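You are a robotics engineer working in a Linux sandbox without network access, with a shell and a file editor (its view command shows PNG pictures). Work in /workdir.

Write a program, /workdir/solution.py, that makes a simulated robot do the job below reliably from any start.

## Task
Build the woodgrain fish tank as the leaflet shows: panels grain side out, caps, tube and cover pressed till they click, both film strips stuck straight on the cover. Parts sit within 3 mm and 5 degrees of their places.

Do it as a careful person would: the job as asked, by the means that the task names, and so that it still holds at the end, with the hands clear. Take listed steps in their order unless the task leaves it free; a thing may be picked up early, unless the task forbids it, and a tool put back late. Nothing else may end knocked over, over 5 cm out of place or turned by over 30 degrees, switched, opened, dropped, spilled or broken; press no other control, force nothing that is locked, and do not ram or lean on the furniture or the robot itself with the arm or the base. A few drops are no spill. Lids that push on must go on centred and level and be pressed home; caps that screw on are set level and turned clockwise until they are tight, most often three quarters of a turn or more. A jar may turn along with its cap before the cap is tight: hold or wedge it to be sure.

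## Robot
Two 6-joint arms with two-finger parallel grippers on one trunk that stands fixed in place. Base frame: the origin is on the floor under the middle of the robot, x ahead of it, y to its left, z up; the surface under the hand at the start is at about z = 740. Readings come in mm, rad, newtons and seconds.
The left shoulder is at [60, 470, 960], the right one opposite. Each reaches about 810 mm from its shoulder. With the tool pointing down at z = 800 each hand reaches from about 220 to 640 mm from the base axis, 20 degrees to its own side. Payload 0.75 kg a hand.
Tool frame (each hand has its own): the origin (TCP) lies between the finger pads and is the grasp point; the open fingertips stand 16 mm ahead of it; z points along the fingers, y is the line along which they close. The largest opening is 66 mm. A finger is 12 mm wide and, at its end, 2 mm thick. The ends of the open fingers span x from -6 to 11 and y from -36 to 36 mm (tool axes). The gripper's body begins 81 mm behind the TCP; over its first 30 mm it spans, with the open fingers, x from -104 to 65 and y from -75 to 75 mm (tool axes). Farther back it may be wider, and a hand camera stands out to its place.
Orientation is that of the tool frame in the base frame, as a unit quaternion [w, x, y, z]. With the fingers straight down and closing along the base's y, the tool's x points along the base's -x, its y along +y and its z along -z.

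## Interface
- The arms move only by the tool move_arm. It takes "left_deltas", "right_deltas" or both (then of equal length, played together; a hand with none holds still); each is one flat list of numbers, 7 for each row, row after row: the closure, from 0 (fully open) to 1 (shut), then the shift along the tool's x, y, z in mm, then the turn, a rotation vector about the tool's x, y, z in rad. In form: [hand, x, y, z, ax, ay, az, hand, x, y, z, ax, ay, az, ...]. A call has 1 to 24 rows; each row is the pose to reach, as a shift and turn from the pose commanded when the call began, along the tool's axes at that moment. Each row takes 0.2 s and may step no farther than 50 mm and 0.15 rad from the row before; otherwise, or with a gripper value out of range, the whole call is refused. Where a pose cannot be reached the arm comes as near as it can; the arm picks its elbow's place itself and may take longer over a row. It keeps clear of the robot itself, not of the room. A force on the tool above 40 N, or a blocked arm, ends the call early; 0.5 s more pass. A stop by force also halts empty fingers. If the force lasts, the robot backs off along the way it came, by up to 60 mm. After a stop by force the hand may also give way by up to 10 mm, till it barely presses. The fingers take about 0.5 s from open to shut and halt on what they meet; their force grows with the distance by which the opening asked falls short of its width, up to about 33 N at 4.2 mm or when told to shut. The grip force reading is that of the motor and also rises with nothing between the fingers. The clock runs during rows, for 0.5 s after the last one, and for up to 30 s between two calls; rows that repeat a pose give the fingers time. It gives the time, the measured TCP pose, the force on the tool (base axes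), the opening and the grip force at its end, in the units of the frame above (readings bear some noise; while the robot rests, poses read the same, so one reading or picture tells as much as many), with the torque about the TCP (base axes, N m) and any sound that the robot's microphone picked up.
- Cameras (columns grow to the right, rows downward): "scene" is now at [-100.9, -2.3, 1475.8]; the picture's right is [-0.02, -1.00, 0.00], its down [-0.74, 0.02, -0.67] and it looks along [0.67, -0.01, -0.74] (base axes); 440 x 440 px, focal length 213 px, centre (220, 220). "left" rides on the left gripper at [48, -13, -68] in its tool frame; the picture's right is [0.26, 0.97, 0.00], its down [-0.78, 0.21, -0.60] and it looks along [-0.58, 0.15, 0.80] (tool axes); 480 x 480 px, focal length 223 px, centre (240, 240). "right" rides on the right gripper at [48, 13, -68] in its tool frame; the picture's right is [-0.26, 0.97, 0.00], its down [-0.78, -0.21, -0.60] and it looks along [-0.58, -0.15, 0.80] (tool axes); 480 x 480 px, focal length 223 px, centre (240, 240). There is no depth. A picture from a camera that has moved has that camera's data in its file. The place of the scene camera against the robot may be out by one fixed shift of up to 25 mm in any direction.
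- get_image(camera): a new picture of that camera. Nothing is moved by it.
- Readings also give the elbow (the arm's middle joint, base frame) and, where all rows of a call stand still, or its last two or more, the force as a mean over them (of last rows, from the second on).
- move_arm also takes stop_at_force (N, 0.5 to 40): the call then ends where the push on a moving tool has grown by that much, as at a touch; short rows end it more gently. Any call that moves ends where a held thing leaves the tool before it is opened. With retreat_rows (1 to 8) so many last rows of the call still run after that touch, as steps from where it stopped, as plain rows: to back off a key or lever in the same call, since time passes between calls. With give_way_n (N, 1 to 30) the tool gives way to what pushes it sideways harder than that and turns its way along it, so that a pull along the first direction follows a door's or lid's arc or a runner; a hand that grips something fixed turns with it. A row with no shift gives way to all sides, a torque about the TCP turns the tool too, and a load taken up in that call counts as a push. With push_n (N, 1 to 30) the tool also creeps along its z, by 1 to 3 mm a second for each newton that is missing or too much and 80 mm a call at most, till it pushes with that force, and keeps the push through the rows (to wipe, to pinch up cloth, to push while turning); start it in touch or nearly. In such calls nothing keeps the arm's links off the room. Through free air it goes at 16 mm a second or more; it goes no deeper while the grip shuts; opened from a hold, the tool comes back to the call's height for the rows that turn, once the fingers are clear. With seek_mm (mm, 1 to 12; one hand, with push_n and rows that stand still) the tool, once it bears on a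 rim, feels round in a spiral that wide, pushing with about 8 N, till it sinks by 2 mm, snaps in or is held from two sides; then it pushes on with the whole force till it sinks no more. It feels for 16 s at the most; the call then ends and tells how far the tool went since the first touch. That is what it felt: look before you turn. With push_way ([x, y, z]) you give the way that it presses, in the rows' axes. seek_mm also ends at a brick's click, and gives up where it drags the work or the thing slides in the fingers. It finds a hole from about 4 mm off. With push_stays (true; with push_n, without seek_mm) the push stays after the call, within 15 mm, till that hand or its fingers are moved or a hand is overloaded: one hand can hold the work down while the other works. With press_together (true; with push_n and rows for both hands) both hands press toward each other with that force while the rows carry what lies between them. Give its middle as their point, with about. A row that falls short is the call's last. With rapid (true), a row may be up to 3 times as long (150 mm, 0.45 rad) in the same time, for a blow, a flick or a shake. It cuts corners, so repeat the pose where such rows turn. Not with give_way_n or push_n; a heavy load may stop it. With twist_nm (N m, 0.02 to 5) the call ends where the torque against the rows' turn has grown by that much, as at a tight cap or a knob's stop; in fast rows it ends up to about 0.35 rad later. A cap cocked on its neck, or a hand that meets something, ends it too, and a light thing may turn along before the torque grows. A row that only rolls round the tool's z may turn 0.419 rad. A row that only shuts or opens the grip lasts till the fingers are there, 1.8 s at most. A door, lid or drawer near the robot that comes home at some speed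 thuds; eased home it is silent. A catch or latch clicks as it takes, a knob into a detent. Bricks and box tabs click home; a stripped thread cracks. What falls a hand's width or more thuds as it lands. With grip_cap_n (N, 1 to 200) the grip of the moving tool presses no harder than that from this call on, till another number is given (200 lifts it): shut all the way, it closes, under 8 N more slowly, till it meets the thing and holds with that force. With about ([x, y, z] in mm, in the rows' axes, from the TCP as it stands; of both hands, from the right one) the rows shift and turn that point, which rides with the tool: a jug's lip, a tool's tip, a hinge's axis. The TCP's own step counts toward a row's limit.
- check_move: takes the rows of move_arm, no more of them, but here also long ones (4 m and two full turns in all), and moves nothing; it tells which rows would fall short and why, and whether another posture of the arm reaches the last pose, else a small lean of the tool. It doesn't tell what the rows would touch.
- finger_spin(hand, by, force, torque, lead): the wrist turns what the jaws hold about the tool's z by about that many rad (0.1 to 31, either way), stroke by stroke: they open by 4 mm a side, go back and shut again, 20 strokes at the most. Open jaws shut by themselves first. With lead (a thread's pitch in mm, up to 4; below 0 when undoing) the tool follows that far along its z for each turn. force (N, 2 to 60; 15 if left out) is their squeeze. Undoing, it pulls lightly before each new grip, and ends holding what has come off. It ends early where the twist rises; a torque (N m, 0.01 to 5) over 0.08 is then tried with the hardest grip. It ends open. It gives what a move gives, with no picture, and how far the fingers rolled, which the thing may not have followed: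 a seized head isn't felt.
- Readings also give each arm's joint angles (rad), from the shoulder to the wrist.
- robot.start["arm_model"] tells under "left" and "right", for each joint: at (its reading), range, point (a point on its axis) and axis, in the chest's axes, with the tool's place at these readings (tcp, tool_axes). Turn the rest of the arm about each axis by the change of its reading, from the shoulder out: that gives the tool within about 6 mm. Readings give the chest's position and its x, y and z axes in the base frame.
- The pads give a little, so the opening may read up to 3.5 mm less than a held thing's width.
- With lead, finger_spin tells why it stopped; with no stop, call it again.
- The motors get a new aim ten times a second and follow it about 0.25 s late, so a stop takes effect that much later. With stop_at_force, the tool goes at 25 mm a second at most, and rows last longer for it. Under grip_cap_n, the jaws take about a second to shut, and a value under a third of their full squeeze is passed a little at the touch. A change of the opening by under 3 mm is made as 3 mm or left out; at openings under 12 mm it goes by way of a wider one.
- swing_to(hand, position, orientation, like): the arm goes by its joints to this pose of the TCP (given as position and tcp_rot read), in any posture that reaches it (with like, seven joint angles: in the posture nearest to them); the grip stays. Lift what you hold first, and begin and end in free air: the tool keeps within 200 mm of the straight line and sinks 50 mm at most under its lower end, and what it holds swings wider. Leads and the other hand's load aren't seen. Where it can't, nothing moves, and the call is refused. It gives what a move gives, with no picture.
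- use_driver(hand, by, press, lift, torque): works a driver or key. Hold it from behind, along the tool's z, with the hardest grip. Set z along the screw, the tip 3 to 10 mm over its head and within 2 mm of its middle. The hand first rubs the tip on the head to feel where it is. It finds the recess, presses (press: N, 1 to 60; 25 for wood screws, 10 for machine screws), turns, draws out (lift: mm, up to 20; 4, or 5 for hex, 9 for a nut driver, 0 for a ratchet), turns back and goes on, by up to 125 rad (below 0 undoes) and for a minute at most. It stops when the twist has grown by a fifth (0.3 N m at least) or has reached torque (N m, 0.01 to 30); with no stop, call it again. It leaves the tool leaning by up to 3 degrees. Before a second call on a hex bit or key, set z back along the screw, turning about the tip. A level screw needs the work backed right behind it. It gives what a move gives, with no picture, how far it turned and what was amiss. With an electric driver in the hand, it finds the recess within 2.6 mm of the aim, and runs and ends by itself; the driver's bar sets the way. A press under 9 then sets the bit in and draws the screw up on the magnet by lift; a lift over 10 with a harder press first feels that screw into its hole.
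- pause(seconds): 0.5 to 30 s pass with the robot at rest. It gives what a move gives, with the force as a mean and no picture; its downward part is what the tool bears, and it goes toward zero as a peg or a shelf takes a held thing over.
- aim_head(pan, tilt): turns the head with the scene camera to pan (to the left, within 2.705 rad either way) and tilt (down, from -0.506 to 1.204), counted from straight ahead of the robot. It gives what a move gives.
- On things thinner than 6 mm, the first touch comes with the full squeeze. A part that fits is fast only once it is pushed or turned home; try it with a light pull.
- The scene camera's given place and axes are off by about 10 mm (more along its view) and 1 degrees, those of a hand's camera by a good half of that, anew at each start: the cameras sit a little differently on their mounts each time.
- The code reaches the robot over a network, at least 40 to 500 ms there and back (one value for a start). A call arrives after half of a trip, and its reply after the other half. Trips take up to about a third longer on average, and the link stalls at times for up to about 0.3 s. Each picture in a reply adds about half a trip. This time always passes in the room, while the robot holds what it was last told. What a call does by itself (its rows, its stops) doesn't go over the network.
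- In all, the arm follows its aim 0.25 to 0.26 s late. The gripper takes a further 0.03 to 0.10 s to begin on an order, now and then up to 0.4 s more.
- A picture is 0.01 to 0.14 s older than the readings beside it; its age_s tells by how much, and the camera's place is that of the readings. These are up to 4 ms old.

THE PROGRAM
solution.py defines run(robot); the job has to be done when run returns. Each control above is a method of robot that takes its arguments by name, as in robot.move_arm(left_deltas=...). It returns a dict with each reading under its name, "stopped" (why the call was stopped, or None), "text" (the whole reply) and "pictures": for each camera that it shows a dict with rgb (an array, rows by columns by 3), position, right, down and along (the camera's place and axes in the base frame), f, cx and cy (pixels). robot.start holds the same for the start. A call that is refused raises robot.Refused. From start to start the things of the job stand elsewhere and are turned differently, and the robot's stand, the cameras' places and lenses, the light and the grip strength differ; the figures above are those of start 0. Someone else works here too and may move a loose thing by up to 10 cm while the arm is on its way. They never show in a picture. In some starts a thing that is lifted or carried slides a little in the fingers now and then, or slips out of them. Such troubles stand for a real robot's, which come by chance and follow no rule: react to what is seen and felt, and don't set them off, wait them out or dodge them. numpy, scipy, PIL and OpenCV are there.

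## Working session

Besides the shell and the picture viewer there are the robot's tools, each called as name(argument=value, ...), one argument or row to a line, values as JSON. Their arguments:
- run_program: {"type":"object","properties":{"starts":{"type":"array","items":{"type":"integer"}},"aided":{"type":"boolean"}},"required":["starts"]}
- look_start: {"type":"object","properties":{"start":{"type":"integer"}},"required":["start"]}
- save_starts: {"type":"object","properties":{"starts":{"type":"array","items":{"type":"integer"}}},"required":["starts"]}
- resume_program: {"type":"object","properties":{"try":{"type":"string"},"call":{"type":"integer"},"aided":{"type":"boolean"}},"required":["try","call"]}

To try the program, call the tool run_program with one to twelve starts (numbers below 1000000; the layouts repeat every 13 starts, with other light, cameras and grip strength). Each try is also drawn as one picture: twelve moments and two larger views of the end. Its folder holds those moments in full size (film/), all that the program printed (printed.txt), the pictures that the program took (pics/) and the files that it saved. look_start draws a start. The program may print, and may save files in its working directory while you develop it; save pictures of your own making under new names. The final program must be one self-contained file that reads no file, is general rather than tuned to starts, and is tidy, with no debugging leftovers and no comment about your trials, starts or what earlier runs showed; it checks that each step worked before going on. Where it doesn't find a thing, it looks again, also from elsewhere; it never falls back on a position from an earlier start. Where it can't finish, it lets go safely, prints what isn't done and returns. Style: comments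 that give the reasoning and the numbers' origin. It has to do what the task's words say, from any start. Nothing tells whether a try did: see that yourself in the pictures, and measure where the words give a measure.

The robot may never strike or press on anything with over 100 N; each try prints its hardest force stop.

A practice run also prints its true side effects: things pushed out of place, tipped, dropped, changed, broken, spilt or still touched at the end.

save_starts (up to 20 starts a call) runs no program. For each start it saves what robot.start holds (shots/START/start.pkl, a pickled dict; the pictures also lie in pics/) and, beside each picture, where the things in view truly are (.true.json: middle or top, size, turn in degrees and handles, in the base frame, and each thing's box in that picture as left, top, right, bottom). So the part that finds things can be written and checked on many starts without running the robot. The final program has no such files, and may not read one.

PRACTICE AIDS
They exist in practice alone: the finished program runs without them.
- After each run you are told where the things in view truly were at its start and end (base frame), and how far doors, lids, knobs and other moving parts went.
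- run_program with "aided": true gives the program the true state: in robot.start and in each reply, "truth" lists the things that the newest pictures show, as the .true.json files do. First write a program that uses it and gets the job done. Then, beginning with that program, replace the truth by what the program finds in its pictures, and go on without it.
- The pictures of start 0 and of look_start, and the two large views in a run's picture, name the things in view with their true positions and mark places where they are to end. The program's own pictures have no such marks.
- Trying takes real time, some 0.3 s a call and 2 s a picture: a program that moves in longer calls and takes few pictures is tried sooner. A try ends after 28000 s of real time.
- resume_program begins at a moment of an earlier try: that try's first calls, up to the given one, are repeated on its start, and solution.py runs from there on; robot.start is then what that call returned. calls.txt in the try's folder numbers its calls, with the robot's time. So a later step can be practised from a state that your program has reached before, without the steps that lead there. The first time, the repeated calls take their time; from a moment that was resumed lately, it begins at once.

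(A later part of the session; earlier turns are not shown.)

```bash
cd /workdir; ls; wc -l src/*.py; cat dev/mk.sh; cat exp/full.py; cat dev/ed.py; tar czf bak/06.tgz src dev exp
```

```text
bak
dev
exp
pics
runs
shots
solution.py
src
start0
t.py
t2.py
tr.py
v
   149 src/10_geom.py
    75 src/20_shapes.py
   139 src/25_parts.py
   374 src/30_vision.py
   222 src/40_arm.py
   151 src/45_bench.py
   176 src/50_find.py
   227 src/55_plan.py
   159 src/60_skills.py
   134 src/65_handle.py
   221 src/70_build.py
   207 src/75_film.py
    45 src/80_job.py
  2279 total
#!/bin/bash
# mk.sh [experiment file]: development build; mk.sh final: the finished program
cd /workdir
if [ "$1" = final ]; then cat src/*.py > solution.py; else cat src/*.py dev/log.py "$@" > solution.py; echo 'run=spied(run)' >> solution.py; fi
python3 -c "compile(open('solution.py').read(),'solution.py','exec')" && wc -l solution.py
# the whole job, with a checkpoint before each step; after a resume it skips the steps done
_W,_persist=Worker,Worker.persist
def persist(s,step,*a):
    s.count=getattr(s,'count',-1)+1
    if s.count<s.more.get('count',0): return
    if s.count: checkpoint(s,count=s.count)
    dbg('=====',s.count,step.__name__,a[0][0].name if a and isinstance(a[0],list) else '',f'clock {LOG[-1]["rep"].get("clock") if LOG else 0}')
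    _persist(s,step,*a)
Worker.persist=persist
def Worker(robot): return builder(robot,_W)
def sub(f,a,b):
    f=f if '/' in f else __import__('glob').glob(f'/workdir/src/{f}*')[0]
    s=open(f).read(); assert s.count(a)==1,(f,a,s.count(a)); open(f,'w').write(s.replace(a,b))
def between(f,a,b,new):
    """replaces from the start of a up to (not including) b; b=None: to the end"""
    f=f if '/' in f else __import__('glob').glob(f'/workdir/src/{f}*')[0]
    s=open(f).read(); assert s.count(a)==1,(f,a,s.count(a)); i=s.index(a); j=len(s) if b is None else s.index(b,i+1); open(f,'w').write(s[:i]+new+s[j:])
```

```bash
cd /workdir; cat src/70_build.py src/80_job.py
```

```text
# ----------------------------------------------------------------------------
# Fitting parts into their seats
# ----------------------------------------------------------------------------

# A part's place: its pose on the host, the way in (poses against that one), the height
# under which it has surely entered, and whether it has to be pressed till it clicks.
Seat = collections.namedtuple("Seat", "host pose way entered clicks")


def straight_way(first, last):
    return [shift(z=first), shift(z=last)]


def tilted_way(length, entry, lead):
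    """For a part with 1 mm of play lengthwise, too little to hit: one end goes in ahead and short
    of its stop, is pushed up to that, and so leaves all the play to the other end."""
    tilt = turn(0, -lead / length)
    return [shift(0, -2.5, entry + 6 + lead / 2) @ tilt, shift(0, -2.5, entry + lead / 5) @ tilt,
            shift(0, 2, entry - lead / 6) @ tilt, shift(0, 1.5, entry - lead)]


def height(part, seat):
    """How far the part's highest end is above its place."""
    return (apply(part.pose, part.skin) - apply(seat.host.pose @ seat.pose, part.skin))[:, 2].max()


class Builder(Handler):
    def stations(self):
        """Places to which the plinth can be slid, the best first. The arms' reaches overlap
        only near the robot and its middle line, where the plinth just leaves room round the film."""
        bench, plinth = self.bench, self.bench.plinth
        room, rim = Room(standing(bench, plinth)), plinth.skin[plinth.skin[:, 2] > 7]
        best = bench.board.pose @ shift(20, 15 - bench.board.pose[1, 3])
        if np.linalg.norm(untwist(inv(best) @ plinth.pose) * [1, 1, 0, 0, 0, 200]) < 30:
            yield plinth.pose
        for x, y in sorted(itertools.product(range(-15, 76, 15), range(-45, 76, 15)), key=lambda at: np.hypot(1.3 * at[0] - 5, at[1])):
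            way = untwist(inv(plinth.pose) @ best @ shift(x, y))
            if all(room.admits(plinth.pose @ twist(way * share), rim, 5 * share) for share in np.linspace(1, 0.2, 9)):
                yield best @ shift(x, y)

    def place_plinth(self, serves, misses=(10, 5, 0)):
        """Slides the plinth to the first station that serves for what comes next, if possible
        even where the slide ends as far off as it may (mm)."""
        plinth = self.bench.plinth

        def would_serve(station):
            local, plinth.local = plinth.local, inv(plinth.parent.pose) @ station
            try:
                return serves()
            except Trouble:
                return False
            finally:
                plinth.local = local

        for miss in misses:
            for station in self.stations():
                if all(would_serve(station @ shift(*aside)) for aside in set(itertools.product(span(miss), span(miss)))):
                    return self.shift_plinth(station)
        raise Trouble("no hand can take it there")

    def shift_plinth(self, goal):
        """It trails behind the corner by which it is dragged, so each pull takes the one that is farthest out."""
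        plinth = self.bench.plinth
        handles = [plinth] + [part for part in self.bench.panels + self.bench.caps if part.seated]
        for near_enough in (4, 10, 12, 12):
            way = untwist(inv(plinth.pose) @ goal)
            if np.linalg.norm(way * [1, 1, 0, 0, 0, 120]) < near_enough:
                return
            hands = [(arm, grasp._replace(pose=pose, penalty=grasp.penalty - np.linalg.norm((goal - plinth.pose) @ pose[:, 3]) / 8))
                     for arm in self.rig.arms if not arm.held for part in handles for grasp in part.grasps
                     for pose in [inv(plinth.pose) @ part.pose @ grasp.pose]]
            room = Room(standing(self.bench))
            here = Holds(plinth, hands, [plinth.pose], room)
            options = (leg for share in (1, 0.5) for leg in legs(here, Holds(plinth, hands, [plinth.pose @ twist(way * share)], room)))
            leg = next(options, None)
            require(leg, "no hand can take hold of the plinth")
            self.slide(plinth, leg)

    def goals(self, part, seat):
        pose = seat.host.pose @ seat.pose
        return [pose @ spin for spin in turned(np.eye(4), 0, 360, 15)] if part.small else [pose]

    def within_reach(self, part, seat):
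        """Whether some hand can hold the part in the seat, and some hand where it is."""
        hands = [(arm, grasp) for arm in self.rig.arms for grasp in part.grasps]
        room = Room(standing(self.bench, part))
        places = [self.goals(part, seat)] + ([] if part.hand else [[part.pose]])
        return all(any(legs(holds, holds)) for poses in places for holds in [Holds(part, hands, poses, room)])

    def best_route(self, parts, seat):
        parts = [part for part in parts if part.hand or self.within_reach(part, seat)]
        for regrip in (False, True):
            routes = {part: plan_route(part, self.goals(part, seat), self.rig.arms, regrip) for part in parts}
            if any(routes.values()):
                return min((option for option in routes.items() if option[1]), key=lambda option: sum(leg.cost for leg in option[1]))
        return None, None

    def advance(self, parts, seat):
        """Takes the next step that brings one of the parts toward the seat. Tells whether it is in."""
        if not all(part.found for part in self.bench.parts):
            self.search()
        loose = [part for part in parts if part.hand] or [part for part in parts if part.found and not part.seated]
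        require(loose and seat.host.found, "a part isn't in sight")
        part, route = self.best_route(loose, seat)
        if not route:
            self.place_plinth(lambda: any(self.within_reach(part, seat) for part in loose))
            part, route = self.best_route(loose, seat)
        require(route, "no hand can take it there")
        leg = route[0]
        if not part.hand:
            self.pick(part, leg.arm, leg.grasp)
        elif len(route) == 1:
            self.insert(leg.arm, seat._replace(pose=inv(seat.host.pose) @ leg.goal))
        elif leg.goal[2, 3] > 850:
            self.hand_over(*route)
        else:
            self.set_down(leg.arm, leg.goal)
        return part.seated

    def persist(self, step, *args):
        """Repeats a step till it says that it is done, mending troubles on the way."""
        troubles = []
        for _ in range(20):
            try:
                if step(*args):
                    return
            except (Trouble, self.robot.Refused) as trouble:
                troubles.append(str(trouble))
                self.recover()
                require(troubles.count(troubles[-1]) < 4, troubles[-1])
        raise Trouble("it gets no farther")

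    def push(self, arm, force, pose=None, offsets=((0, 0),) * 3):
        """Bears down at the present height, where the hand is or at offsets from a pose."""
        pose = arm.tool.pose if pose is None else pose
        drop = (apply(arm.tool.pose, TIP) - apply(pose, TIP))[2]
        self.rig.command({arm: [arm.pushing(shift(x, y, drop) @ pose, -force * EZ) for x, y in offsets]})

    def press(self, arm):
        """Pushes ever harder till something clicks; by the task that takes 25 N at most."""
        clicks = self.rig.clicks
        for force in range(8, 33, 4):
            self.push(arm, force)
            if self.rig.clicks > clicks:
                break

    def rub(self, arm, seat):
        """Circles round the aim under a light push, till a part that stands on its seat's rim drops in.
        The soft arm takes up most of these circles; the part goes round by a millimetre or two."""
        angles = np.linspace(0, 2.5 * np.pi, 13)
        aim = seat.host.pose @ seat.pose @ inv(arm.held.local)
        for radius in (1.2, 2.4, 3.6, 4.8, 6):
            self.push(arm, 4, aim, radius * np.c_[np.cos(angles), np.sin(angles)])
            self.push(arm, 6)
            if height(arm.held, seat) < seat.entered:
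                break

    def insert(self, arm, seat):
        part, rig, clicks = arm.held, self.rig, self.rig.clicks

        def tool(offset):
            return seat.host.pose @ seat.pose @ offset @ inv(part.local)

        def entered():
            part.unsettle(1)
            self.bench.plinth.unsettle(1.5)
            self.look(camera)
            return height(part, seat) < seat.entered

        self.make_way_for(arm)
        self.travel(arm, arm.solve(tool(shift(z=part.rise))))
        self.look(arm.camera)
        camera = self.watch(arm, part, seat.host, seat.host.pose @ seat.pose)
        self.look(camera)
        # Where it catches, it is tried again about a millimetre off the aim.
        for aside in (shift(*self.bench.random.normal(0, mm, 2)) for mm in (0, 0.3, 0.8)):
            self.reach(arm, tool(seat.way[0]), 40, tries=1)
            self.look(arm.camera)
            self.look(camera)
            require(seat.host.found, "the work has been moved")
            require(Room(standing(self.bench), 0).admits_arm(arm, arm.solve(tool(shift(z=2))), arm.width),
                    f"the {part.name} has turned in the fingers")
            rig.follow({arm: arm.line(*(tool(aside @ pose) for pose in seat.way[1:]))}, 15, free=False)
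            if not entered():
                if part in self.bench.panels or part is self.bench.tube:
                    continue  # they would only swing round between the pads
                self.rub(arm, seat)
                if not entered():
                    continue
            if seat.way[-1][2, 3] > 5:
                rig.follow({arm: arm.line(tool(shift(z=1)))}, 30, free=False)
            self.push(arm, 3)
            if seat.clicks and rig.clicks == clicks:
                self.press(arm)
            self.push(arm, 0)
            if rig.clicks > clicks if seat.clicks else entered() and height(part, seat) < 4:
                break
        else:
            part.unsettle(3)
            raise Trouble(f"the {part.name} won't go home")
        part.seated = True
        self.let_go(arm, seat.host, seat.pose, [0.8, 0.8, 0.4, 0.3, 0.3, 0.5])
        self.bench.plinth.unsettle(1.5)
        self.look(camera)


def steps(bench):
    """The leaflet's steps 2 to 8: what is to be done, the parts that can serve, and the seat."""
    plinth, (x, y) = bench.plinth, POSTS[0]
    for name, parts, yaw, out in (("back", bench.panels[2:], 180, x), ("front", bench.panels[2:], 0, x),
                                  ("right", bench.panels[:2], 90, y), ("left", bench.panels[:2], -90, y)):
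        way = tilted_way(np.ptp(parts[0].skin[:, 1]), 40, 12)
        yield f"the {name} panel", parts, Seat(plinth, turn(2, yaw * DEG) @ shift(-out, 0, FLOOR), way, 37, False)
    for name, post in zip(("back left", "back right", "front left", "front right"), POSTS):
        yield f"the {name} cap", bench.caps, Seat(plinth, shift(*post, POST_TOP), straight_way(16, 2.5), 5, True)
    yield "the tank", [bench.tank], Seat(plinth, shift(z=FLOOR), straight_way(62, 30), 37, False)
    yield "the hood", [bench.hood], Seat(bench.tank, shift(z=115), straight_way(12, -0.5), 2.7, False)
    yield "the tube", [bench.tube], Seat(bench.hood, shift(LAMP, 0, 20), tilted_way(136, 19, 9), 16, True)
    yield "the cover", [bench.cover], Seat(bench.hood, shift(PADS, 0, 9), straight_way(28, 0), 3, True)


# ----------------------------------------------------------------------------
# The job
# ----------------------------------------------------------------------------

class Worker(Finisher):
    def prepare(self):
        """The leaflet's first step: the plinth, put where both hands reach all of it."""
        if not all(part.found for part in self.bench.parts):
            self.search()
        require(self.bench.plinth.found, "the plinth isn't in sight")
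        _, panels, seat = next(steps(self.bench))
        self.place_plinth(lambda: self.within_reach(panels[0], seat), [0])
        return True

    def retire(self, arm):
        """Sets down what the hand still holds, and takes it out of the way."""
        if arm.held:
            part, room = arm.held, Room(standing(self.bench))
            spots = [pose for spot in free_spots(part, room) for pose in spot]
            route = spots and plan_route(part, spots, [arm], False)
            require(route, f"no place to set down the {part.name}")
            self.set_down(arm, route[0].goal)
        self.rig.grip({arm: OPEN})
        self.stand_aside(arm)
        return True


def run(robot):
    worker = Worker(robot)
    todo = [("finding the kit", worker.get_bearings), ("the plinth", worker.prepare)]
    todo += [(name, worker.advance, parts, seat) for name, parts, seat in steps(worker.bench)]
    todo += [(f"{doing} the film strip on the {name}", step, place) for name, place in FILM_PLACES.items()
             for doing, step in (("laying", worker.lay_film), ("pressing", worker.press_film))]
    try:
        while todo:
            worker.persist(*todo[0][1:])
            del todo[0]
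        print("The fish tank is built.")
    except Trouble as trouble:
        print(f"Gave up: {trouble}. Not done: {', '.join(name for name, *_ in todo)}.")
    for arm in worker.rig.arms:
        try:
            worker.persist(worker.retire, arm)
        except Trouble as trouble:
            print(f"The {arm.side} hand isn't put away: {trouble}.")
```

```bash
cd /workdir; cat src/60_skills.py src/65_handle.py
```

```text
# ----------------------------------------------------------------------------
# Looking and getting about
# ----------------------------------------------------------------------------

# Postures of the left hand from which its camera overlooks its half of the table, high above
# all things: x, y, z, then heading, tilt and roll in degrees. The right hand mirrors them.
# They differ in every joint, so the same pictures calibrate the arm.
LOOKOUTS = ((480, 250, 990, -100, -10, 10), (420, 120, 980, -60, 10, 20), (300, 120, 970, -20, 0, -30),
            (300, 330, 1000, -10, 0, 0), (540, 190, 1000, -10, 10, -10), (500, 380, 1000, 0, 0, -25))


class Scout:
    """Keeps the bench's model true to what the cameras show."""

    def __init__(self, robot):
        self.robot, self.bench = robot, Bench()
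        self.rig = Rig(robot, self.bench)
        scene = robot.start["pictures"]["scene"]
        pose = shift(*scene["position"])
        pose[:3, :3] = Rotation.from_matrix(np.transpose([scene["right"], scene["down"], scene["along"]])).as_matrix()
        self.head = Node(self.bench, "scene", None, pose)
        self.head.doubt([15, 15, 20, 1, 1, 1])
        self.lenses = {arm: View(robot.start["pictures"][arm.side], arm.camera) for arm in self.rig.arms}

    def picture(self, camera):
        return View(self.robot.get_image(camera=camera.name)["pictures"][camera.name], camera)

    def room(self, arm, more=()):
        return Room(standing(self.bench) + carried(self.bench, self.rig.other(arm)) + list(more))

    def travel(self, arm, angles):
        require(np.isfinite(arm.strain(angles)), "out of reach")
        if np.abs(angles - arm.tool.angles).max() < 0.03:
            return
        path = clear_path(arm, angles, self.room(arm))
        require(path, "no clear way")
        require(self.rig.follow({arm: path}, 150 if arm.held else 210), "stopped on the way")
        if arm.held:
            arm.held.unsettle(1)

    def stand_aside(self, arm):
        """Takes an arm out of the other's way."""
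        self.travel(arm, np.r_[0.1, PARK[1:3], arm.tool.angles[3:] if arm.held else PARK[3:]])

    def make_way_for(self, arm):
        other = self.rig.other(arm)
        try:
            self.stand_aside(other)
        except Trouble:
            self.stand_aside(arm)
            self.stand_aside(other)

    def look(self, camera):
        """Updates the filter from a new picture. A part that isn't where it was expected is
        sought nearby, and failing that counts as lost."""
        bench, view = self.bench, self.picture(camera)
        bodies = [finger for arm in self.rig.arms for finger in arm.fingers] + bench.bodies()
        saved = bench.save()
        supports = bench.fit(view, bodies)
        seen = {part: tally(supports[body] for body in part.group) for part in bench.parts if part.found and not part.seated}
        strays = [part for part, (share, count) in seen.items() if share < 0.5 and count * (1 - share) > 7 + part.radius / 6]
        if strays:
            bench.restore(saved)
            supports = bench.fit(view, [body for body in bodies if not any(map(body.rides_on, strays))])
        for part in strays:
            share, count = seen[part]
            # Poor light may explain half of the edges missing; whether a hand still has it, the fingers tell.
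            part.mark(self.seek_nearby(part, view, count) or share > 0.33 or bool(part.hand))
        view.supports = bench.support(view, bodies) if strays else supports
        return view

    def seek_nearby(self, part, view, expected):
        """Tells whether the view shows the part a little way off, and if so puts it there."""
        bench, saved = self.bench, self.bench.save()
        part.unsettle(4 if part.hand else 12)
        fingers = [finger for arm in self.rig.arms if arm.held is part for finger in arm.fingers]
        if part.hand:
            part.hand.loosen(1)
        supports = bench.fit(view, part.group + fingers)
        share, count = tally(supports[body] for body in part.group)
        if share > 0.7 and count > expected / 2:
            return True
        bench.restore(saved)
        return False

    def inspect(self, part, arm):
        """Finds a part anew in close views from three sides; one view can't tell how a cap lies."""
        focus, ways, sights = apply(part.pose, part.middle), [], []

        def way(angles):
            return unit(apply(arm.pose_at(angles), arm.camera.local[:3, 3]) - focus)

        self.rig.grip({arm: OPEN})
        open_view = Room(standing(self.bench, part))
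        options = [q for q in viewpoints(arm, self.room(arm), focus, 170 + part.radius)
                   if open_view.admits(shift(*focus), np.outer(np.arange(15, 130, 5), way(q)), 4)]
        require(options, "no place to look from")
        for _ in range(3):
            angles = min(options, key=lambda q: max((way(q) @ other for other in ways), default=-way(q)[2]))
            ways.append(way(angles))
            self.travel(arm, angles)
            part.mark(False)
            sights.append(Sight(self.bench, self.look(arm.camera)))
        find(part, sights)
        part.inspected = True

    def lookout(self, arm, index):
        x, y, z, heading, tilt, roll = LOOKOUTS[index] * np.array([1, SIDE[arm.side]] * 3)
        return inverse(arm.side, shift(x, y, z) @ turn(2, heading * DEG) @ turn(1, np.pi - tilt * DEG) @ turn(2, roll * DEG))

    def get_bearings(self):
        """Finds the board, and each hand camera's place against it, from scratch."""
        bench = self.bench
        for arm in self.rig.arms:
            self.rig.swing(arm, PARK)
        view = self.picture(self.head)
        find_board(bench, view)
        require(bench.fit(view, bench.bodies())[bench.board][0] > 0.5, "the board isn't in sight")
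        sights = [Sight(bench, view)]
        for part in (bench.leaflet, bench.plinth):
            find(part, sights)
        for arm in self.rig.arms:
            for index in range(len(LOOKOUTS)):
                self.travel(arm, self.lookout(arm, index))
                view, saved = self.picture(arm.camera), bench.save()
                bench.fit(view, arm.fingers)
                shares = [share for share, count in bench.fit(view, bench.bodies()).values() if count > 15]
                if len(shares) > 2 and np.mean(shares) > 0.78:
                    break
                bench.restore(saved)
            else:
                raise Trouble(f"the {arm.side} camera's pictures don't match the scene")
            sights.append(Sight(bench, view))
        self.search(sights, 4)
        return True

    def search(self, sights=(), at_least=1):
        """Looks from one lookout after another till all parts are found."""
        bench, arms = self.bench, [arm for arm in self.rig.arms if not arm.held]
        order = range(1 if sights else 0, len(LOOKOUTS))
        if not sights:
            for arm in self.rig.arms:
                self.stand_aside(arm)
            sights = [Sight(bench, self.look(self.head))]
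        for batch in (order[:at_least + 1], order[at_least + 1:]):
            for arm in arms if batch else ():
                for index in batch:
                    self.travel(arm, self.lookout(arm, index))
                    sights.append(Sight(bench, self.look(arm.camera)))
                self.stand_aside(arm)
            for sight in sights:
                sight.predict(bench)
            for part in bench.parts:
                if not part.found and not part.seated:
                    find(part, sights)
            if all(part.found for part in bench.parts):
                break


# ----------------------------------------------------------------------------
# Taking, passing and setting down
# ----------------------------------------------------------------------------

class Handler(Scout):
    def reach(self, arm, pose, speed=70.0, within=1.5, tries=3):
        """A straight move through free air, repeated while the readings show it to be off."""
        for _ in range(tries):
            require(self.rig.follow({arm: arm.line(pose)}, speed), "stopped on the way")
            if np.linalg.norm(untwist(inv(pose) @ arm.tool.pose) * [1, 1, 1, 80, 80, 80]) < within:
                break

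    def clasp(self, arm, part, grasp):
        """Shuts the fingers. They centre the part and turn its faces to theirs."""
        self.rig.grip({arm: 0.0})
        if not arm.feels(grasp):
            self.rig.grip({arm: grasp.opening})
            return False
        off = untwist(shift(*-TIP) @ inv(arm.tool.pose) @ part.pose @ grasp.pose @ shift(*TIP))
        local = shift(*TIP) @ twist(off * [1, 0, 1, 0, 1, 0]) @ shift(*-TIP) @ inv(grasp.pose)
        part.put(arm.tool, local, [1.5, 0.5, 1.5, 1, 2, 1], inv(local) @ shift(*TIP))
        arm.held, arm.grasp = part, grasp
        return True

    def approach(self, part, arm, grasp):
        """Brings the open hand over the part, looks closely, and goes down round it."""
        def way():
            require(part.found, f"the {part.name} has been moved")
            if part.hand:
                return [-part.rise * (part.pose @ grasp.pose)[:3, 2]]
            shifts = way_out(arm, part, part.pose, grasp, Room(standing(self.bench, part), 0.3))
            require(shifts, f"no room round the {part.name}")
            return shifts

        if not part.hand:
            self.make_way_for(arm)
        self.rig.grip({arm: OPEN})
        for _ in range(2):
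            hover = shift(*way()[-1]) @ part.pose @ grasp.pose
            self.travel(arm, arm.solve(hover))
            share, _ = self.look(arm.camera).supports[part]
            if part.small and share < 0.8 and not part.inspected:
                self.inspect(part, arm)
                raise Trouble(f"the {part.name} needed a closer look")
            shifts = way()
            if np.linalg.norm(hover[:3, 3] - shifts[-1] - (part.pose @ grasp.pose)[:3, 3]) < 6:
                break
        self.rig.grip({arm: grasp.opening})
        for step in shifts[-2::-1]:
            self.reach(arm, shift(*step) @ part.pose @ grasp.pose)
        self.reach(arm, part.pose @ grasp.pose)
        return shifts

    def withdraw(self, arm, shifts):
        start = arm.tool.pose
        for step in shifts:
            self.reach(arm, shift(*step) @ start, tries=1)

    def pick(self, part, arm, grasp):
        shifts = self.approach(part, arm, grasp)
        gripped, part.inspected = self.clasp(arm, part, grasp), False
        self.withdraw(arm, shifts)
        require(gripped, f"missed the {part.name}")
        self.look(arm.camera)

    def let_go(self, arm, parent, local, sigmas):
        """Opens the hand, which leaves the part at about that pose on the parent, and takes it away upward."""
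        part, arm.held = arm.held, None
        self.rig.grip({arm: arm.grasp.opening})
        part.put(parent, local, sigmas, inv(local) @ shift(*local[:3, 3]))
        self.withdraw(arm, [45 * EZ])

    def set_down(self, arm, goal):
        part, board = arm.held, self.bench.board
        self.travel(arm, arm.solve(shift(z=part.rise) @ goal @ inv(part.local)))
        self.look(arm.camera)
        self.reach(arm, shift(z=6) @ goal @ inv(part.local))
        self.rig.follow({arm: arm.line(shift(z=-1.5) @ goal @ inv(part.local))}, 20, free=False)
        self.let_go(arm, board, inv(board.pose) @ goal, [3, 3, 0.5, 0.3, 0.3, 3])
        self.look(arm.camera)

    def hand_over(self, first, second):
        giver, taker, part = first.arm, second.arm, first.arm.held
        self.travel(giver, giver.solve(first.goal @ inv(part.local)))
        self.approach(part, taker, second.grasp)
        if self.clasp(taker, part, second.grasp):
            giver.held = None
            self.rig.grip({giver: giver.grasp.opening})
            part.unsettle(2)
        empty = giver if taker.held else taker
        self.withdraw(empty, [-part.rise * empty.tool.pose[:3, 2]])
        require(taker.held, f"the other hand missed the {part.name}")
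        self.stand_aside(giver)

    def slide(self, part, leg):
        """Drags a thing that is too heavy to lift by a corner."""
        arm, board = leg.arm, self.bench.board
        shifts = self.approach(part, arm, leg.grasp)
        if not self.clasp(arm, part, leg.grasp):
            self.withdraw(arm, shifts)
            raise Trouble(f"missed the {part.name}")
        start, level = arm.tool.pose, board.pose @ flattened(inv(board.pose) @ part.pose)
        goal = shift(z=1) @ leg.goal @ inv(level) @ start
        # The drag bends the soft arm by about 4 mm.
        self.rig.follow({arm: arm.line(shift(*4 * unit((goal - start)[:2, 3])) @ goal)}, 40, free=False)
        self.let_go(arm, board, flattened(inv(board.pose) @ arm.tool.pose @ inv(start) @ level), [8, 8, 0.3, 0.1, 0.1, 5])
        self.rig.grip({arm: OPEN})
        self.travel(arm, self.lookout(arm, 1))
        self.look(arm.camera)

    def recover(self):
        """After a trouble: notes what has slipped out, and lifts the hands into free air."""
        for arm in self.rig.arms:
            if arm.held and not arm.feels(arm.grasp):
                part, arm.held = arm.held, None
                part.hand_to(self.bench.board)
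                part.mark(False)
                self.rig.grip({arm: arm.grasp.opening})
            lifted = shift(z=55) @ arm.tool.pose
            cramped = not Room(standing(self.bench)).admits_arm(arm, arm.tool.angles, arm.width, 25)
            if cramped and np.isfinite(arm.strain(arm.solve(lifted))):
                self.rig.follow({arm: arm.line(lifted)}, 50, free=False)

    def watch(self, arm, part, host, goal):
        """Brings the other hand's camera to where it best sees the part go to its goal."""
        other = self.rig.other(arm)
        room = self.room(other, arm.pieces(arm.solve(goal @ inv(part.local)), arm.grasp.opening))
        angles = best_viewpoint(other, room, part, host, self.lenses[other])
        require(angles is not None, "no place to look from")
        self.rig.grip({other: OPEN})
        self.travel(other, angles)
        return other.camera
```

```bash
cd /workdir; cat src/75_film.py src/45_bench.py
```

```text
# ----------------------------------------------------------------------------
# The film strips. They are limp, so each hand pinches one overhanging end by
# its faces and the two carry a strip between them.
# ----------------------------------------------------------------------------

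BEND = 34.0  # degrees: the flattest that a hand can point with its palm clear of the board
BITE = 11.0  # how much of an end the pads take

# The strips' places on the cover: the middles of its flat top and of its slope.
FILM_PLACES = {"top": shift(11, 0, 30.5), "slope": shift(-17, 0, 19) @ turn(1, -np.pi / 4) @ shift(z=0.5)}

# Stages of a hand: its opening, and how far its lower finger is outward and upward of where it holds the end.
ABOVE, BESIDE, UNDER = (22, 18, 30), (22, 18, -13), (22, -0.5, -20)
# Fingers shut on the flat strip would drive it lengthwise, so the lower one first raises the end to their slant.
SHUTTING = ((22, 0, -2), (14, 0, -1), (6, 0, -1), (0, 0, 1))
# The hands come together as they rise, so that the strip peels off from both ends instead of being stretched.
PEELING = ((0, -4, 12), (0, -9, 24), (0, -12, 40), (0, -6, 55))
FACING, AWAY = (0, -1, 30), (6, 25, 17)


def end_pose(side, slant, way_round, opening, out, up):
    """The tool's pose against the strip. It may come at a slant, and with its camera on either side."""
    end = turn(2, np.pi * (side == "right")) @ shift(0, FOLD + out, up) @ turn(0, BEND * DEG)
    return (end @ shift(0, TAB - BITE / 2, opening / 2) @ turn(2, slant * DEG) @ turn(0, np.pi / 2)
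            @ turn(2, way_round * DEG) @ shift(z=BITE / 2 - TIP_CORNERS[0, 2]))


class Ends:
    """Both hands at the ends of one strip."""

    def __init__(self, rig, strip, place):
        self.rig, cover, room = rig, strip.world.cover, Room(standing(strip.world, strip))
        over = cover.pose @ FILM_PLACES["top"]
        self.route = [shift(z=over[2, 3] - strip.pose[2, 3]) @ strip.pose, over]
        stages = [(strip.pose, stage) for stage in (ABOVE, BESIDE, UNDER, SHUTTING[0])]
        stages += [(frame, PEELING[-1]) for frame in (strip.pose, *self.route)]
        stages += [(cover.pose @ place, stage) for stage in (FACING, (AWAY[0], 0, 0), AWAY)]

        def cost(arm, way):
            angles = [arm.solve(frame @ end_pose(arm.side, *way, *stage)) for frame, stage in stages]
            if all(room.admits_arm(arm, q, stage[0]) for q, (_, stage) in zip(angles, stages)):
                return arm.strain(np.array(angles)).max() + abs(way[0]) / 20 + way[1] / 360
            return np.inf

        self.offset = np.eye(4)  # how far from the planned spots the fingers shut
        self.strip, self.holding, self.ways, self.trim = strip, set(), {}, np.zeros(6)
        for arm in rig.arms:
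            least, self.ways[arm] = min((cost(arm, way), way) for way in itertools.product(range(-30, 31, 10), (0, 180)))
            require(np.isfinite(least), "no room for a hand at the film strip's end")

    def pose(self, arm, stage):
        return end_pose(arm.side, *self.ways[arm], *stage)

    def move(self, frames, stages, speed, free=True):
        """Takes the hands, in step, through these stages at these poses of the strip."""
        paths = {}
        for arm in self.rig.arms:
            arm.opening = stages[-1][0]
            paths[arm] = arm.line(*(frame @ self.pose(arm, stage) for frame in frames for stage in stages), steps=8)
            require(np.isfinite(arm.strain(np.array(paths[arm]))).all(), "out of reach")
        require(self.rig.follow(paths, speed, free), "stopped on the way")

    def halves(self):
        """Where the strip would be by each hand, if that holds it as planned."""
        return [arm.tool.pose @ inv(self.pose(arm, (0, 0, 0))) for arm in self.rig.arms]

    def between(self):
        """The pose of the strip when it is taut between the hands."""
        halves = self.halves()
        left, right = apply(halves[0], FOLD * EY), apply(halves[1], -FOLD * EY)
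        along = unit(left - right)
        across = unit(np.cross(along, sum(halves)[:3, 2]))
        pose = shift(*(left + right) / 2)
        pose[:3, :3] = np.column_stack([across, along, np.cross(across, along)])
        return pose

    def lower(self, frame, heights):
        """Brings the strip down taut, as slack would stick as a hump. Each hand aims 1.8 mm farther out
        than it is, for a pull of about 2 N. That also bends the arms aside, which each step trims out."""
        for height in heights:
            left, right = self.halves()
            out = (left - right)[:3, 3] @ frame[:3, 1] / 2 + 1.8
            self.move([frame @ twist(self.trim)], [(0, out, height)], 20, free=False)
            if height > 0:
                self.trim -= 0.6 * untwist(inv(frame @ shift(z=height)) @ self.between())


def touches(strip, arm, room):
    """Poses in which the shut fingertips touch the arm's half of the strip, every 22 mm."""
    spots = apply(strip.pose, np.outer(np.arange(0.5, 4) * TAB * SIDE[arm.side], EY) + 0.5 * EZ)

    def poses_with(attitude):
        corners = apply(attitude, np.vstack([TIP_CORNERS + side * EY for side in (-2, 2)]))
        depths = -corners @ strip.pose[:3, 2]
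        return np.array([shift(*spot - corners[depths > depths.max() - 1].mean(0)) @ attitude for spot in spots])

    def strain(poses):
        return arm.strain(arm.solve(shift(z=25) @ poses)).max()

    # Straight down, the hands don't reach so high; they lean toward their shoulders.
    axis = unit(np.cross(EZ, shoulder(arm.side) - spots[0]))
    attitudes = [twist([0, 0, 0, *lean * DEG * axis]) @ pose for lean in (25, 40) for pose in turned(turn(1, np.pi), 0, 360, 45)]
    for poses in sorted(map(poses_with, attitudes), key=strain):
        if all(room.admits_arm(arm, q, 0) for z in (25, 3) for q in arm.solve(shift(z=z) @ poses)):
            return poses
    raise Trouble("no way to press the film strip down")


class Finisher(Builder):
    ends = None  # the hands' hold on the strip in work

    def peel(self, strip, ends):
        arms = self.rig.arms
        self.rig.grip({arm: ABOVE[0] for arm in arms})
        for arm in arms:
            self.travel(arm, arm.solve(strip.pose @ ends.pose(arm, ABOVE)))
        for stage in (BESIDE, UNDER):
            for arm in arms:
                self.look(arm.camera)
            require(strip.found, "the film strip has been moved")
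            ends.move([strip.pose], [stage], 40)
        strip.found = False
        for stage in SHUTTING:
            ends.move([strip.pose], [stage], 25)
        ends.offset, ends.holding = flattened(inv(strip.pose) @ ends.between()), set(arms)
        for stage in PEELING:
            ends.move([strip.pose], [stage], 25, free=False)
        for other in self.bench.strips:
            other.doubt([0 if other.seated else 3] * 2 + [0] * 4)

    def see_strip(self, strip, pose, bend, sigmas):
        """Tells whether both hands' cameras show the strip at about that pose."""
        cover = self.bench.cover
        strip.pieces, strip.found = strip_shape(bend), True
        strip.put(cover, inv(cover.pose) @ pose, sigmas)
        share, count = tally(self.look(arm.camera).supports.get(strip, (0, 0)) for arm in self.rig.arms)
        return strip.found and share > 0.6 and count > 15

    def lay(self, strip, ends, place):
        """Till it is pressed, a strip comes off again easily; so one that lies askew is laid anew."""
        cover, rig, aim = self.bench.cover, self.rig, place @ ends.offset
        ends.move(ends.route, PEELING[-1:], 90)
        for last in (False, False, False, True):
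            ends.move([cover.pose @ aim], [FACING], 50)
            ends.lower(cover.pose @ aim, (14, 10))
            require(self.see_strip(strip, ends.between(), BEND, [3, 0, 1, 0.3, 2, 1.5]), "the film strip has slipped out")
            ends.lower(cover.pose @ aim, (7, 4.5, 2.5, -1))
            self.see_strip(strip, cover.pose @ place, BEND, [3, 0, 0.3, 0.1, 0.3, 1.5])
            miss = flattened(inv(place) @ strip.local)
            if last or abs(miss[0, 3]) + FOLD * abs(yaw_of(miss)) < 2.2:
                break
            ends.move([cover.pose @ aim], PEELING[:2], 20, free=False)
            aim = aim @ twist(-untwist(miss) / 2)  # about half of a miss is chance
        rig.command({arm: [arm.pushing(arm.tool.pose, np.zeros(3))] * 2 for arm in rig.arms})
        strip.pieces, strip.seated = strip_shape(0), True

    def release(self, strip, ends, arm):
        """Opens a little and draws the lower finger out from under the strip's end."""
        self.rig.grip({arm: AWAY[0]})
        away = arm.tool.pose @ inv(ends.pose(arm, (0, 0, 0))) @ ends.pose(arm, AWAY)
        self.rig.follow({arm: arm.line(away)}, 20, free=False)
        ends.holding.remove(arm)

    def dab(self, strip, arm):
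        """Presses the arm's half of the strip down with the shut fingertips, from the middle outward.

        On the slope the push leans only half as far as the face does, so that the tank doesn't tip."""
        way, poses = -unit(strip.pose[:3, 2] + EZ), touches(strip, arm, self.room(arm))
        self.rig.grip({arm: 0.0})
        self.travel(arm, arm.solve(shift(z=25) @ poses[0]))
        for last, pose in zip([poses[0], *poses], poses):
            self.rig.follow({arm: arm.line(shift(*-7 * way) @ last, shift(*-7 * way) @ pose, pose)}, 35, free=False)
            self.rig.command({arm: [arm.pushing(pose, force * way) for force in (4, 8, 8, 8)]})
        self.withdraw(arm, [-25 * way])

    def lay_film(self, place):
        """Takes the next step toward a strip laid at that place on the cover. Tells whether it is."""
        bench = self.bench
        if not all(part.found for part in bench.parts):
            self.search()
        for arm in self.rig.arms:
            self.make_way_for(arm)
        strip = next((strip for strip in bench.strips if strip.found and not strip.seated), None)
        require(strip and bench.cover.found, "a part isn't in sight")
        try:
            self.ends = Ends(self.rig, strip, place)
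        except Trouble:
            self.place_plinth(lambda: Ends(self.rig, strip, place))
            return False
        self.peel(strip, self.ends)
        self.lay(strip, self.ends, place)
        return True

    def press_film(self, place):
        """The glue clings to a finger that is drawn out, and would drag the strip along. So one hand
        holds on while the other lets go and presses its half down."""
        ends, strip, arms = self.ends, self.ends.strip, self.rig.arms
        for arm in arms:
            if arm in ends.holding:
                self.release(strip, ends, arm)
            if not ends.holding:
                self.make_way_for(arm)
            self.dab(strip, arm)
        self.rig.grip({arm: OPEN for arm in arms})
        self.bench.plinth.unsettle(1)
        require(self.see_strip(strip, self.bench.cover.pose @ place, 0, [2, 2, 0.2, 0.1, 0.3, 1]), "the film strip doesn't lie flat")
        return True
# ----------------------------------------------------------------------------
# The kit: how each part can lie and be gripped, and where it belongs.
# ----------------------------------------------------------------------------

# The tool's pose on the part, the width gripped, the opening to come with, and a penalty.
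Grasp = collections.namedtuple("Grasp", "pose width opening penalty")

TILTS = np.arange(-60, 61, 7.5) * DEG
# The corners of a fingertip (pad and blade) and the spot of the pad that does the holding.
TIP_CORNERS, TIP = np.array([[-6, 0, 16], [6, 0, 16], [11, 0, 13.5]]), np.array([0, 0, 9.0])


def pinches(point, closing, width, play, penalty=0.0, down=-EZ):
    """Grasps at every tilt about the closing line and with the hand either way round.
    The pads lie over the point, and the fingertips reach just as far down as it."""
    grasps = []
    for sign, tilt in itertools.product((1, -1), TILTS):
        pose = np.eye(4)
        pose[:3, :3] = np.column_stack([np.cross(sign * closing, down), sign * closing, down])
        pose = pose @ turn(1, tilt)
        reach = ((TIP_CORNERS - TIP) @ pose[:3, :3].T @ down).max()
        pose[:3, 3] = point - reach * down - pose[:3, :3] @ TIP
        grasps.append(Grasp(pose, width, min(width + 2 * play, OPEN), penalty + 0.6 * tilt ** 2))
    return grasps


def turned(rest, first, last, step=5):
    return [turn(2, yaw * DEG) @ rest for yaw in range(first, last, step)]


ANY_WAY, EITHER_END = turned(np.eye(4), 0, 360), turned(np.eye(4), -90, 90)


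class Part(Node):
    """A loose thing. `rests` are the poses in which it can lie on a flat top; lifted by `rise`,
    it is clear of its holder or seat, and an empty hand is clear of it."""

    def __init__(self, world, name, pieces, rests, grasps=(), round_about=None, rise=45.0):
        super().__init__(world, name, world.board, pieces=pieces)
        self.grasps, self.rests, self.round_about, self.rise = list(grasps), rests, round_about, rise
        corners = np.vstack([piece.points for piece in pieces])
        self.middle, self.radius = (corners.min(0) + corners.max(0)) / 2, np.linalg.norm(np.ptp(corners, axis=0)) / 2
        self.small, self.skin = self.radius < 50, skin(pieces, max(self.radius / 25, 3))
        self.found = self.inspected = self.seated = False

    @property
    def group(self):
        """The part and all that is built on it."""
        return [part for part in self.world.parts if part.rides_on(self)]

    def mark(self, found):
        for part in self.group:
            part.found = found

    def unsettle(self, mm):
        """It may have slid by about so much: between the pads, or on what it stands on."""
        if self.hand:
            self.doubt(mm * np.array([1, 0.1, 1, 0.2, 2, 0.2]), inv(self.local) @ shift(*TIP))
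        else:
            self.doubt(mm * np.array([1, 1, 0.1, 0.05, 0.05, 0.5]), inv(self.pose) @ shift(*self.pose[:3, 3]))


def make_panel(world, length):
    # By its faces anywhere along the top; one that lies flat, across its edges.
    places = np.arange(-90, 91, 15.0)
    places = places[np.abs(places) < length / 2 - 10]
    grasps = [g for y in places for g in pinches([0, y, 19], EX, 4, 6, (y / 60) ** 2)]
    grasps += [g for y in places[::2] for s in (-1, 1) for g in pinches([1.5 * s, y, 20], EZ, 40, 8, 3, s * EX)]
    rests = [rest for s in (-1, 1) for rest in turned(shift(z=2) @ turn(1, s * np.pi / 2) @ shift(z=-20), -90, 90)]
    return Part(world, "long panel" if length > 150 else "short panel", panel_shape(length), rests, grasps, rise=62)


def make_cap(world):
    ways = [turn(2, a)[:3, 0] for a in np.arange(0, 180, 15) * DEG]
    grasps = [g for closing in ways for g in pinches([0, 0, 2], closing, 15, 5)]
    # Where room is short, it is taken higher up and with less play.
    grasps += [g for closing in ways for g in pinches([0, 0, 5], closing, 15, 3, 1.5)]
    # One that lies on its side, with its x down, is taken by its sides or else from end to end.
    for down, closing in (turn(2, roll * DEG)[:3, :2].T for roll in (0, -20, 20)):
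        grasps += pinches(2.5 * down + 7 * EZ, closing, 15, 3, 0.5 + abs(down[1]), down)
    grasps += pinches([5, 0, 9.6], EZ, 19, 5, 2, EX)
    rests = [np.eye(4), *turned(shift(-9, 0, 7.6) @ turn(1, np.pi / 2), 0, 360, 45)]
    return Part(world, "cap", cap_shape(), rests, grasps, 2)


SIGHTS = 14  # the filter keeps track of where so many past pictures were taken from


class Bench(World):
    """The green board and all that stands on or round it."""

    def __init__(self):
        super().__init__()
        self.board = Node(self, "board", pieces=board_shape())
        self.viewpoints = itertools.cycle([Node(self, "viewpoint") for _ in range(SIGHTS)])
        self.platform = Fixture(self, "platform", pieces=platform_shape())
        self.table = Fixture(self, "table", self.board, pieces=table_shape())
        self.rack = Fixture(self, "rack", self.board, shift(-68, 280), rack_shape())
        self.block = Fixture(self, "block", self.board, shift(-107.5, 0), block_shape())
        self.rest = Fixture(self, "rest", self.board, shift(-110, -300), rest_shape())

        self.plinth = Part(self, "plinth", plinth_shape(), EITHER_END, [
            g for x, y in POSTS for closing in (EX, EY)
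            for g in pinches([x, y, 24] - 3 * np.sign([x, y, 0]) * closing, closing, 18, 8)])
        self.panels = [make_panel(self, length) for length in (121, 121, 201, 201)]
        self.caps = [make_cap(self) for _ in POSTS]
        self.tank = Part(self, "tank", tank_shape(), EITHER_END,
                         [g for x in span(58.5) for g in pinches([x, 0, 92], EX, 3, 9)], rise=75)
        self.hood = Part(self, "hood", hood_shape(), ANY_WAY,
                         pinches([HANDLE, 0, 11], EX, 12, 7) + pinches([HANDLE, 0, 11], EY, 44, 8, 1.0))
        self.tube = Part(self, "tube", tube_shape(), turned(shift(z=8), -90, 90),
                         [g for y in range(-30, 31, 15) for g in pinches([0, y, -6.5], EX, 15, 6, (y / 30) ** 2)], 1)
        self.cover = Part(self, "cover", cover_shape(), ANY_WAY,
                          [g for y in range(-45, 46, 15) for g in pinches([0, y, 1.5], EX, 56, 5, (y / 30) ** 2)])
        self.strips = [Part(self, "film strip", strip_shape(-6.5), turned(shift(z=24.5), -90, 90)) for _ in range(2)]
        self.leaflet = Part(self, "leaflet", leaflet_shape(), turned(np.eye(4), -40, 41))
        # Of things of one colour the larger comes first, as the smaller would fit into its outline.
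        self.parts = [self.leaflet, self.plinth, self.hood, self.cover, self.tank,
                      *self.panels[::-1], *self.strips, self.tube, *self.caps]

        # What lies in a holder is first expected there; the panels lean 5 degrees in their slots.
        homes = [(panel, self.rack, shift(x, 0, 8) @ turn(1, -5 * DEG), [1, 2, 0.3, 0.1, 2, 0.3])
                 for panel, x in zip(self.panels, RACK_SLOTS)]
        homes += [(strip, self.block, shift(x, 0, 24.5), [1, 1, 0.5, 0.1, 0.1, 0.5])
                  for strip, x in zip(self.strips, span(27.5))]
        homes += [(self.tube, self.rest, shift(z=19), [1, 2, 0.5, 0.1, 0, 0.3])]
        for part, holder, local, sigmas in homes:
            part.put(holder, local, sigmas)
            part.found = True

    def bodies(self):
        return [self.board] + [part for part in self.parts if part.found]

    def floor(self, x, y):
        """The height of the broad top, if any, on which a small thing would come to lie."""
        height = ground(x, y)
        for body, which in ((self.rack, 0), (self.block, 0), (self.plinth, 0), (self.hood, 1)):
            if body.found:
                slab, frame = body.pieces[which], inv(self.board.pose) @ body.pose
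                low, high = slab.points.min(0), slab.points.max(0)
                places = apply(inv(frame), np.stack([x, y, height], -1))
                over = ((places > low) & (places < high))[..., :2].all(-1)
                height = np.where(over, height + high[2] - places[..., 2], height)
        return height


def ground(x, y):
    """The height of the board, or of the table beside it."""
    return np.where((np.abs(x) < BOARD[0]) & (np.abs(y) < BOARD[1]), 0.0, TABLE)
```

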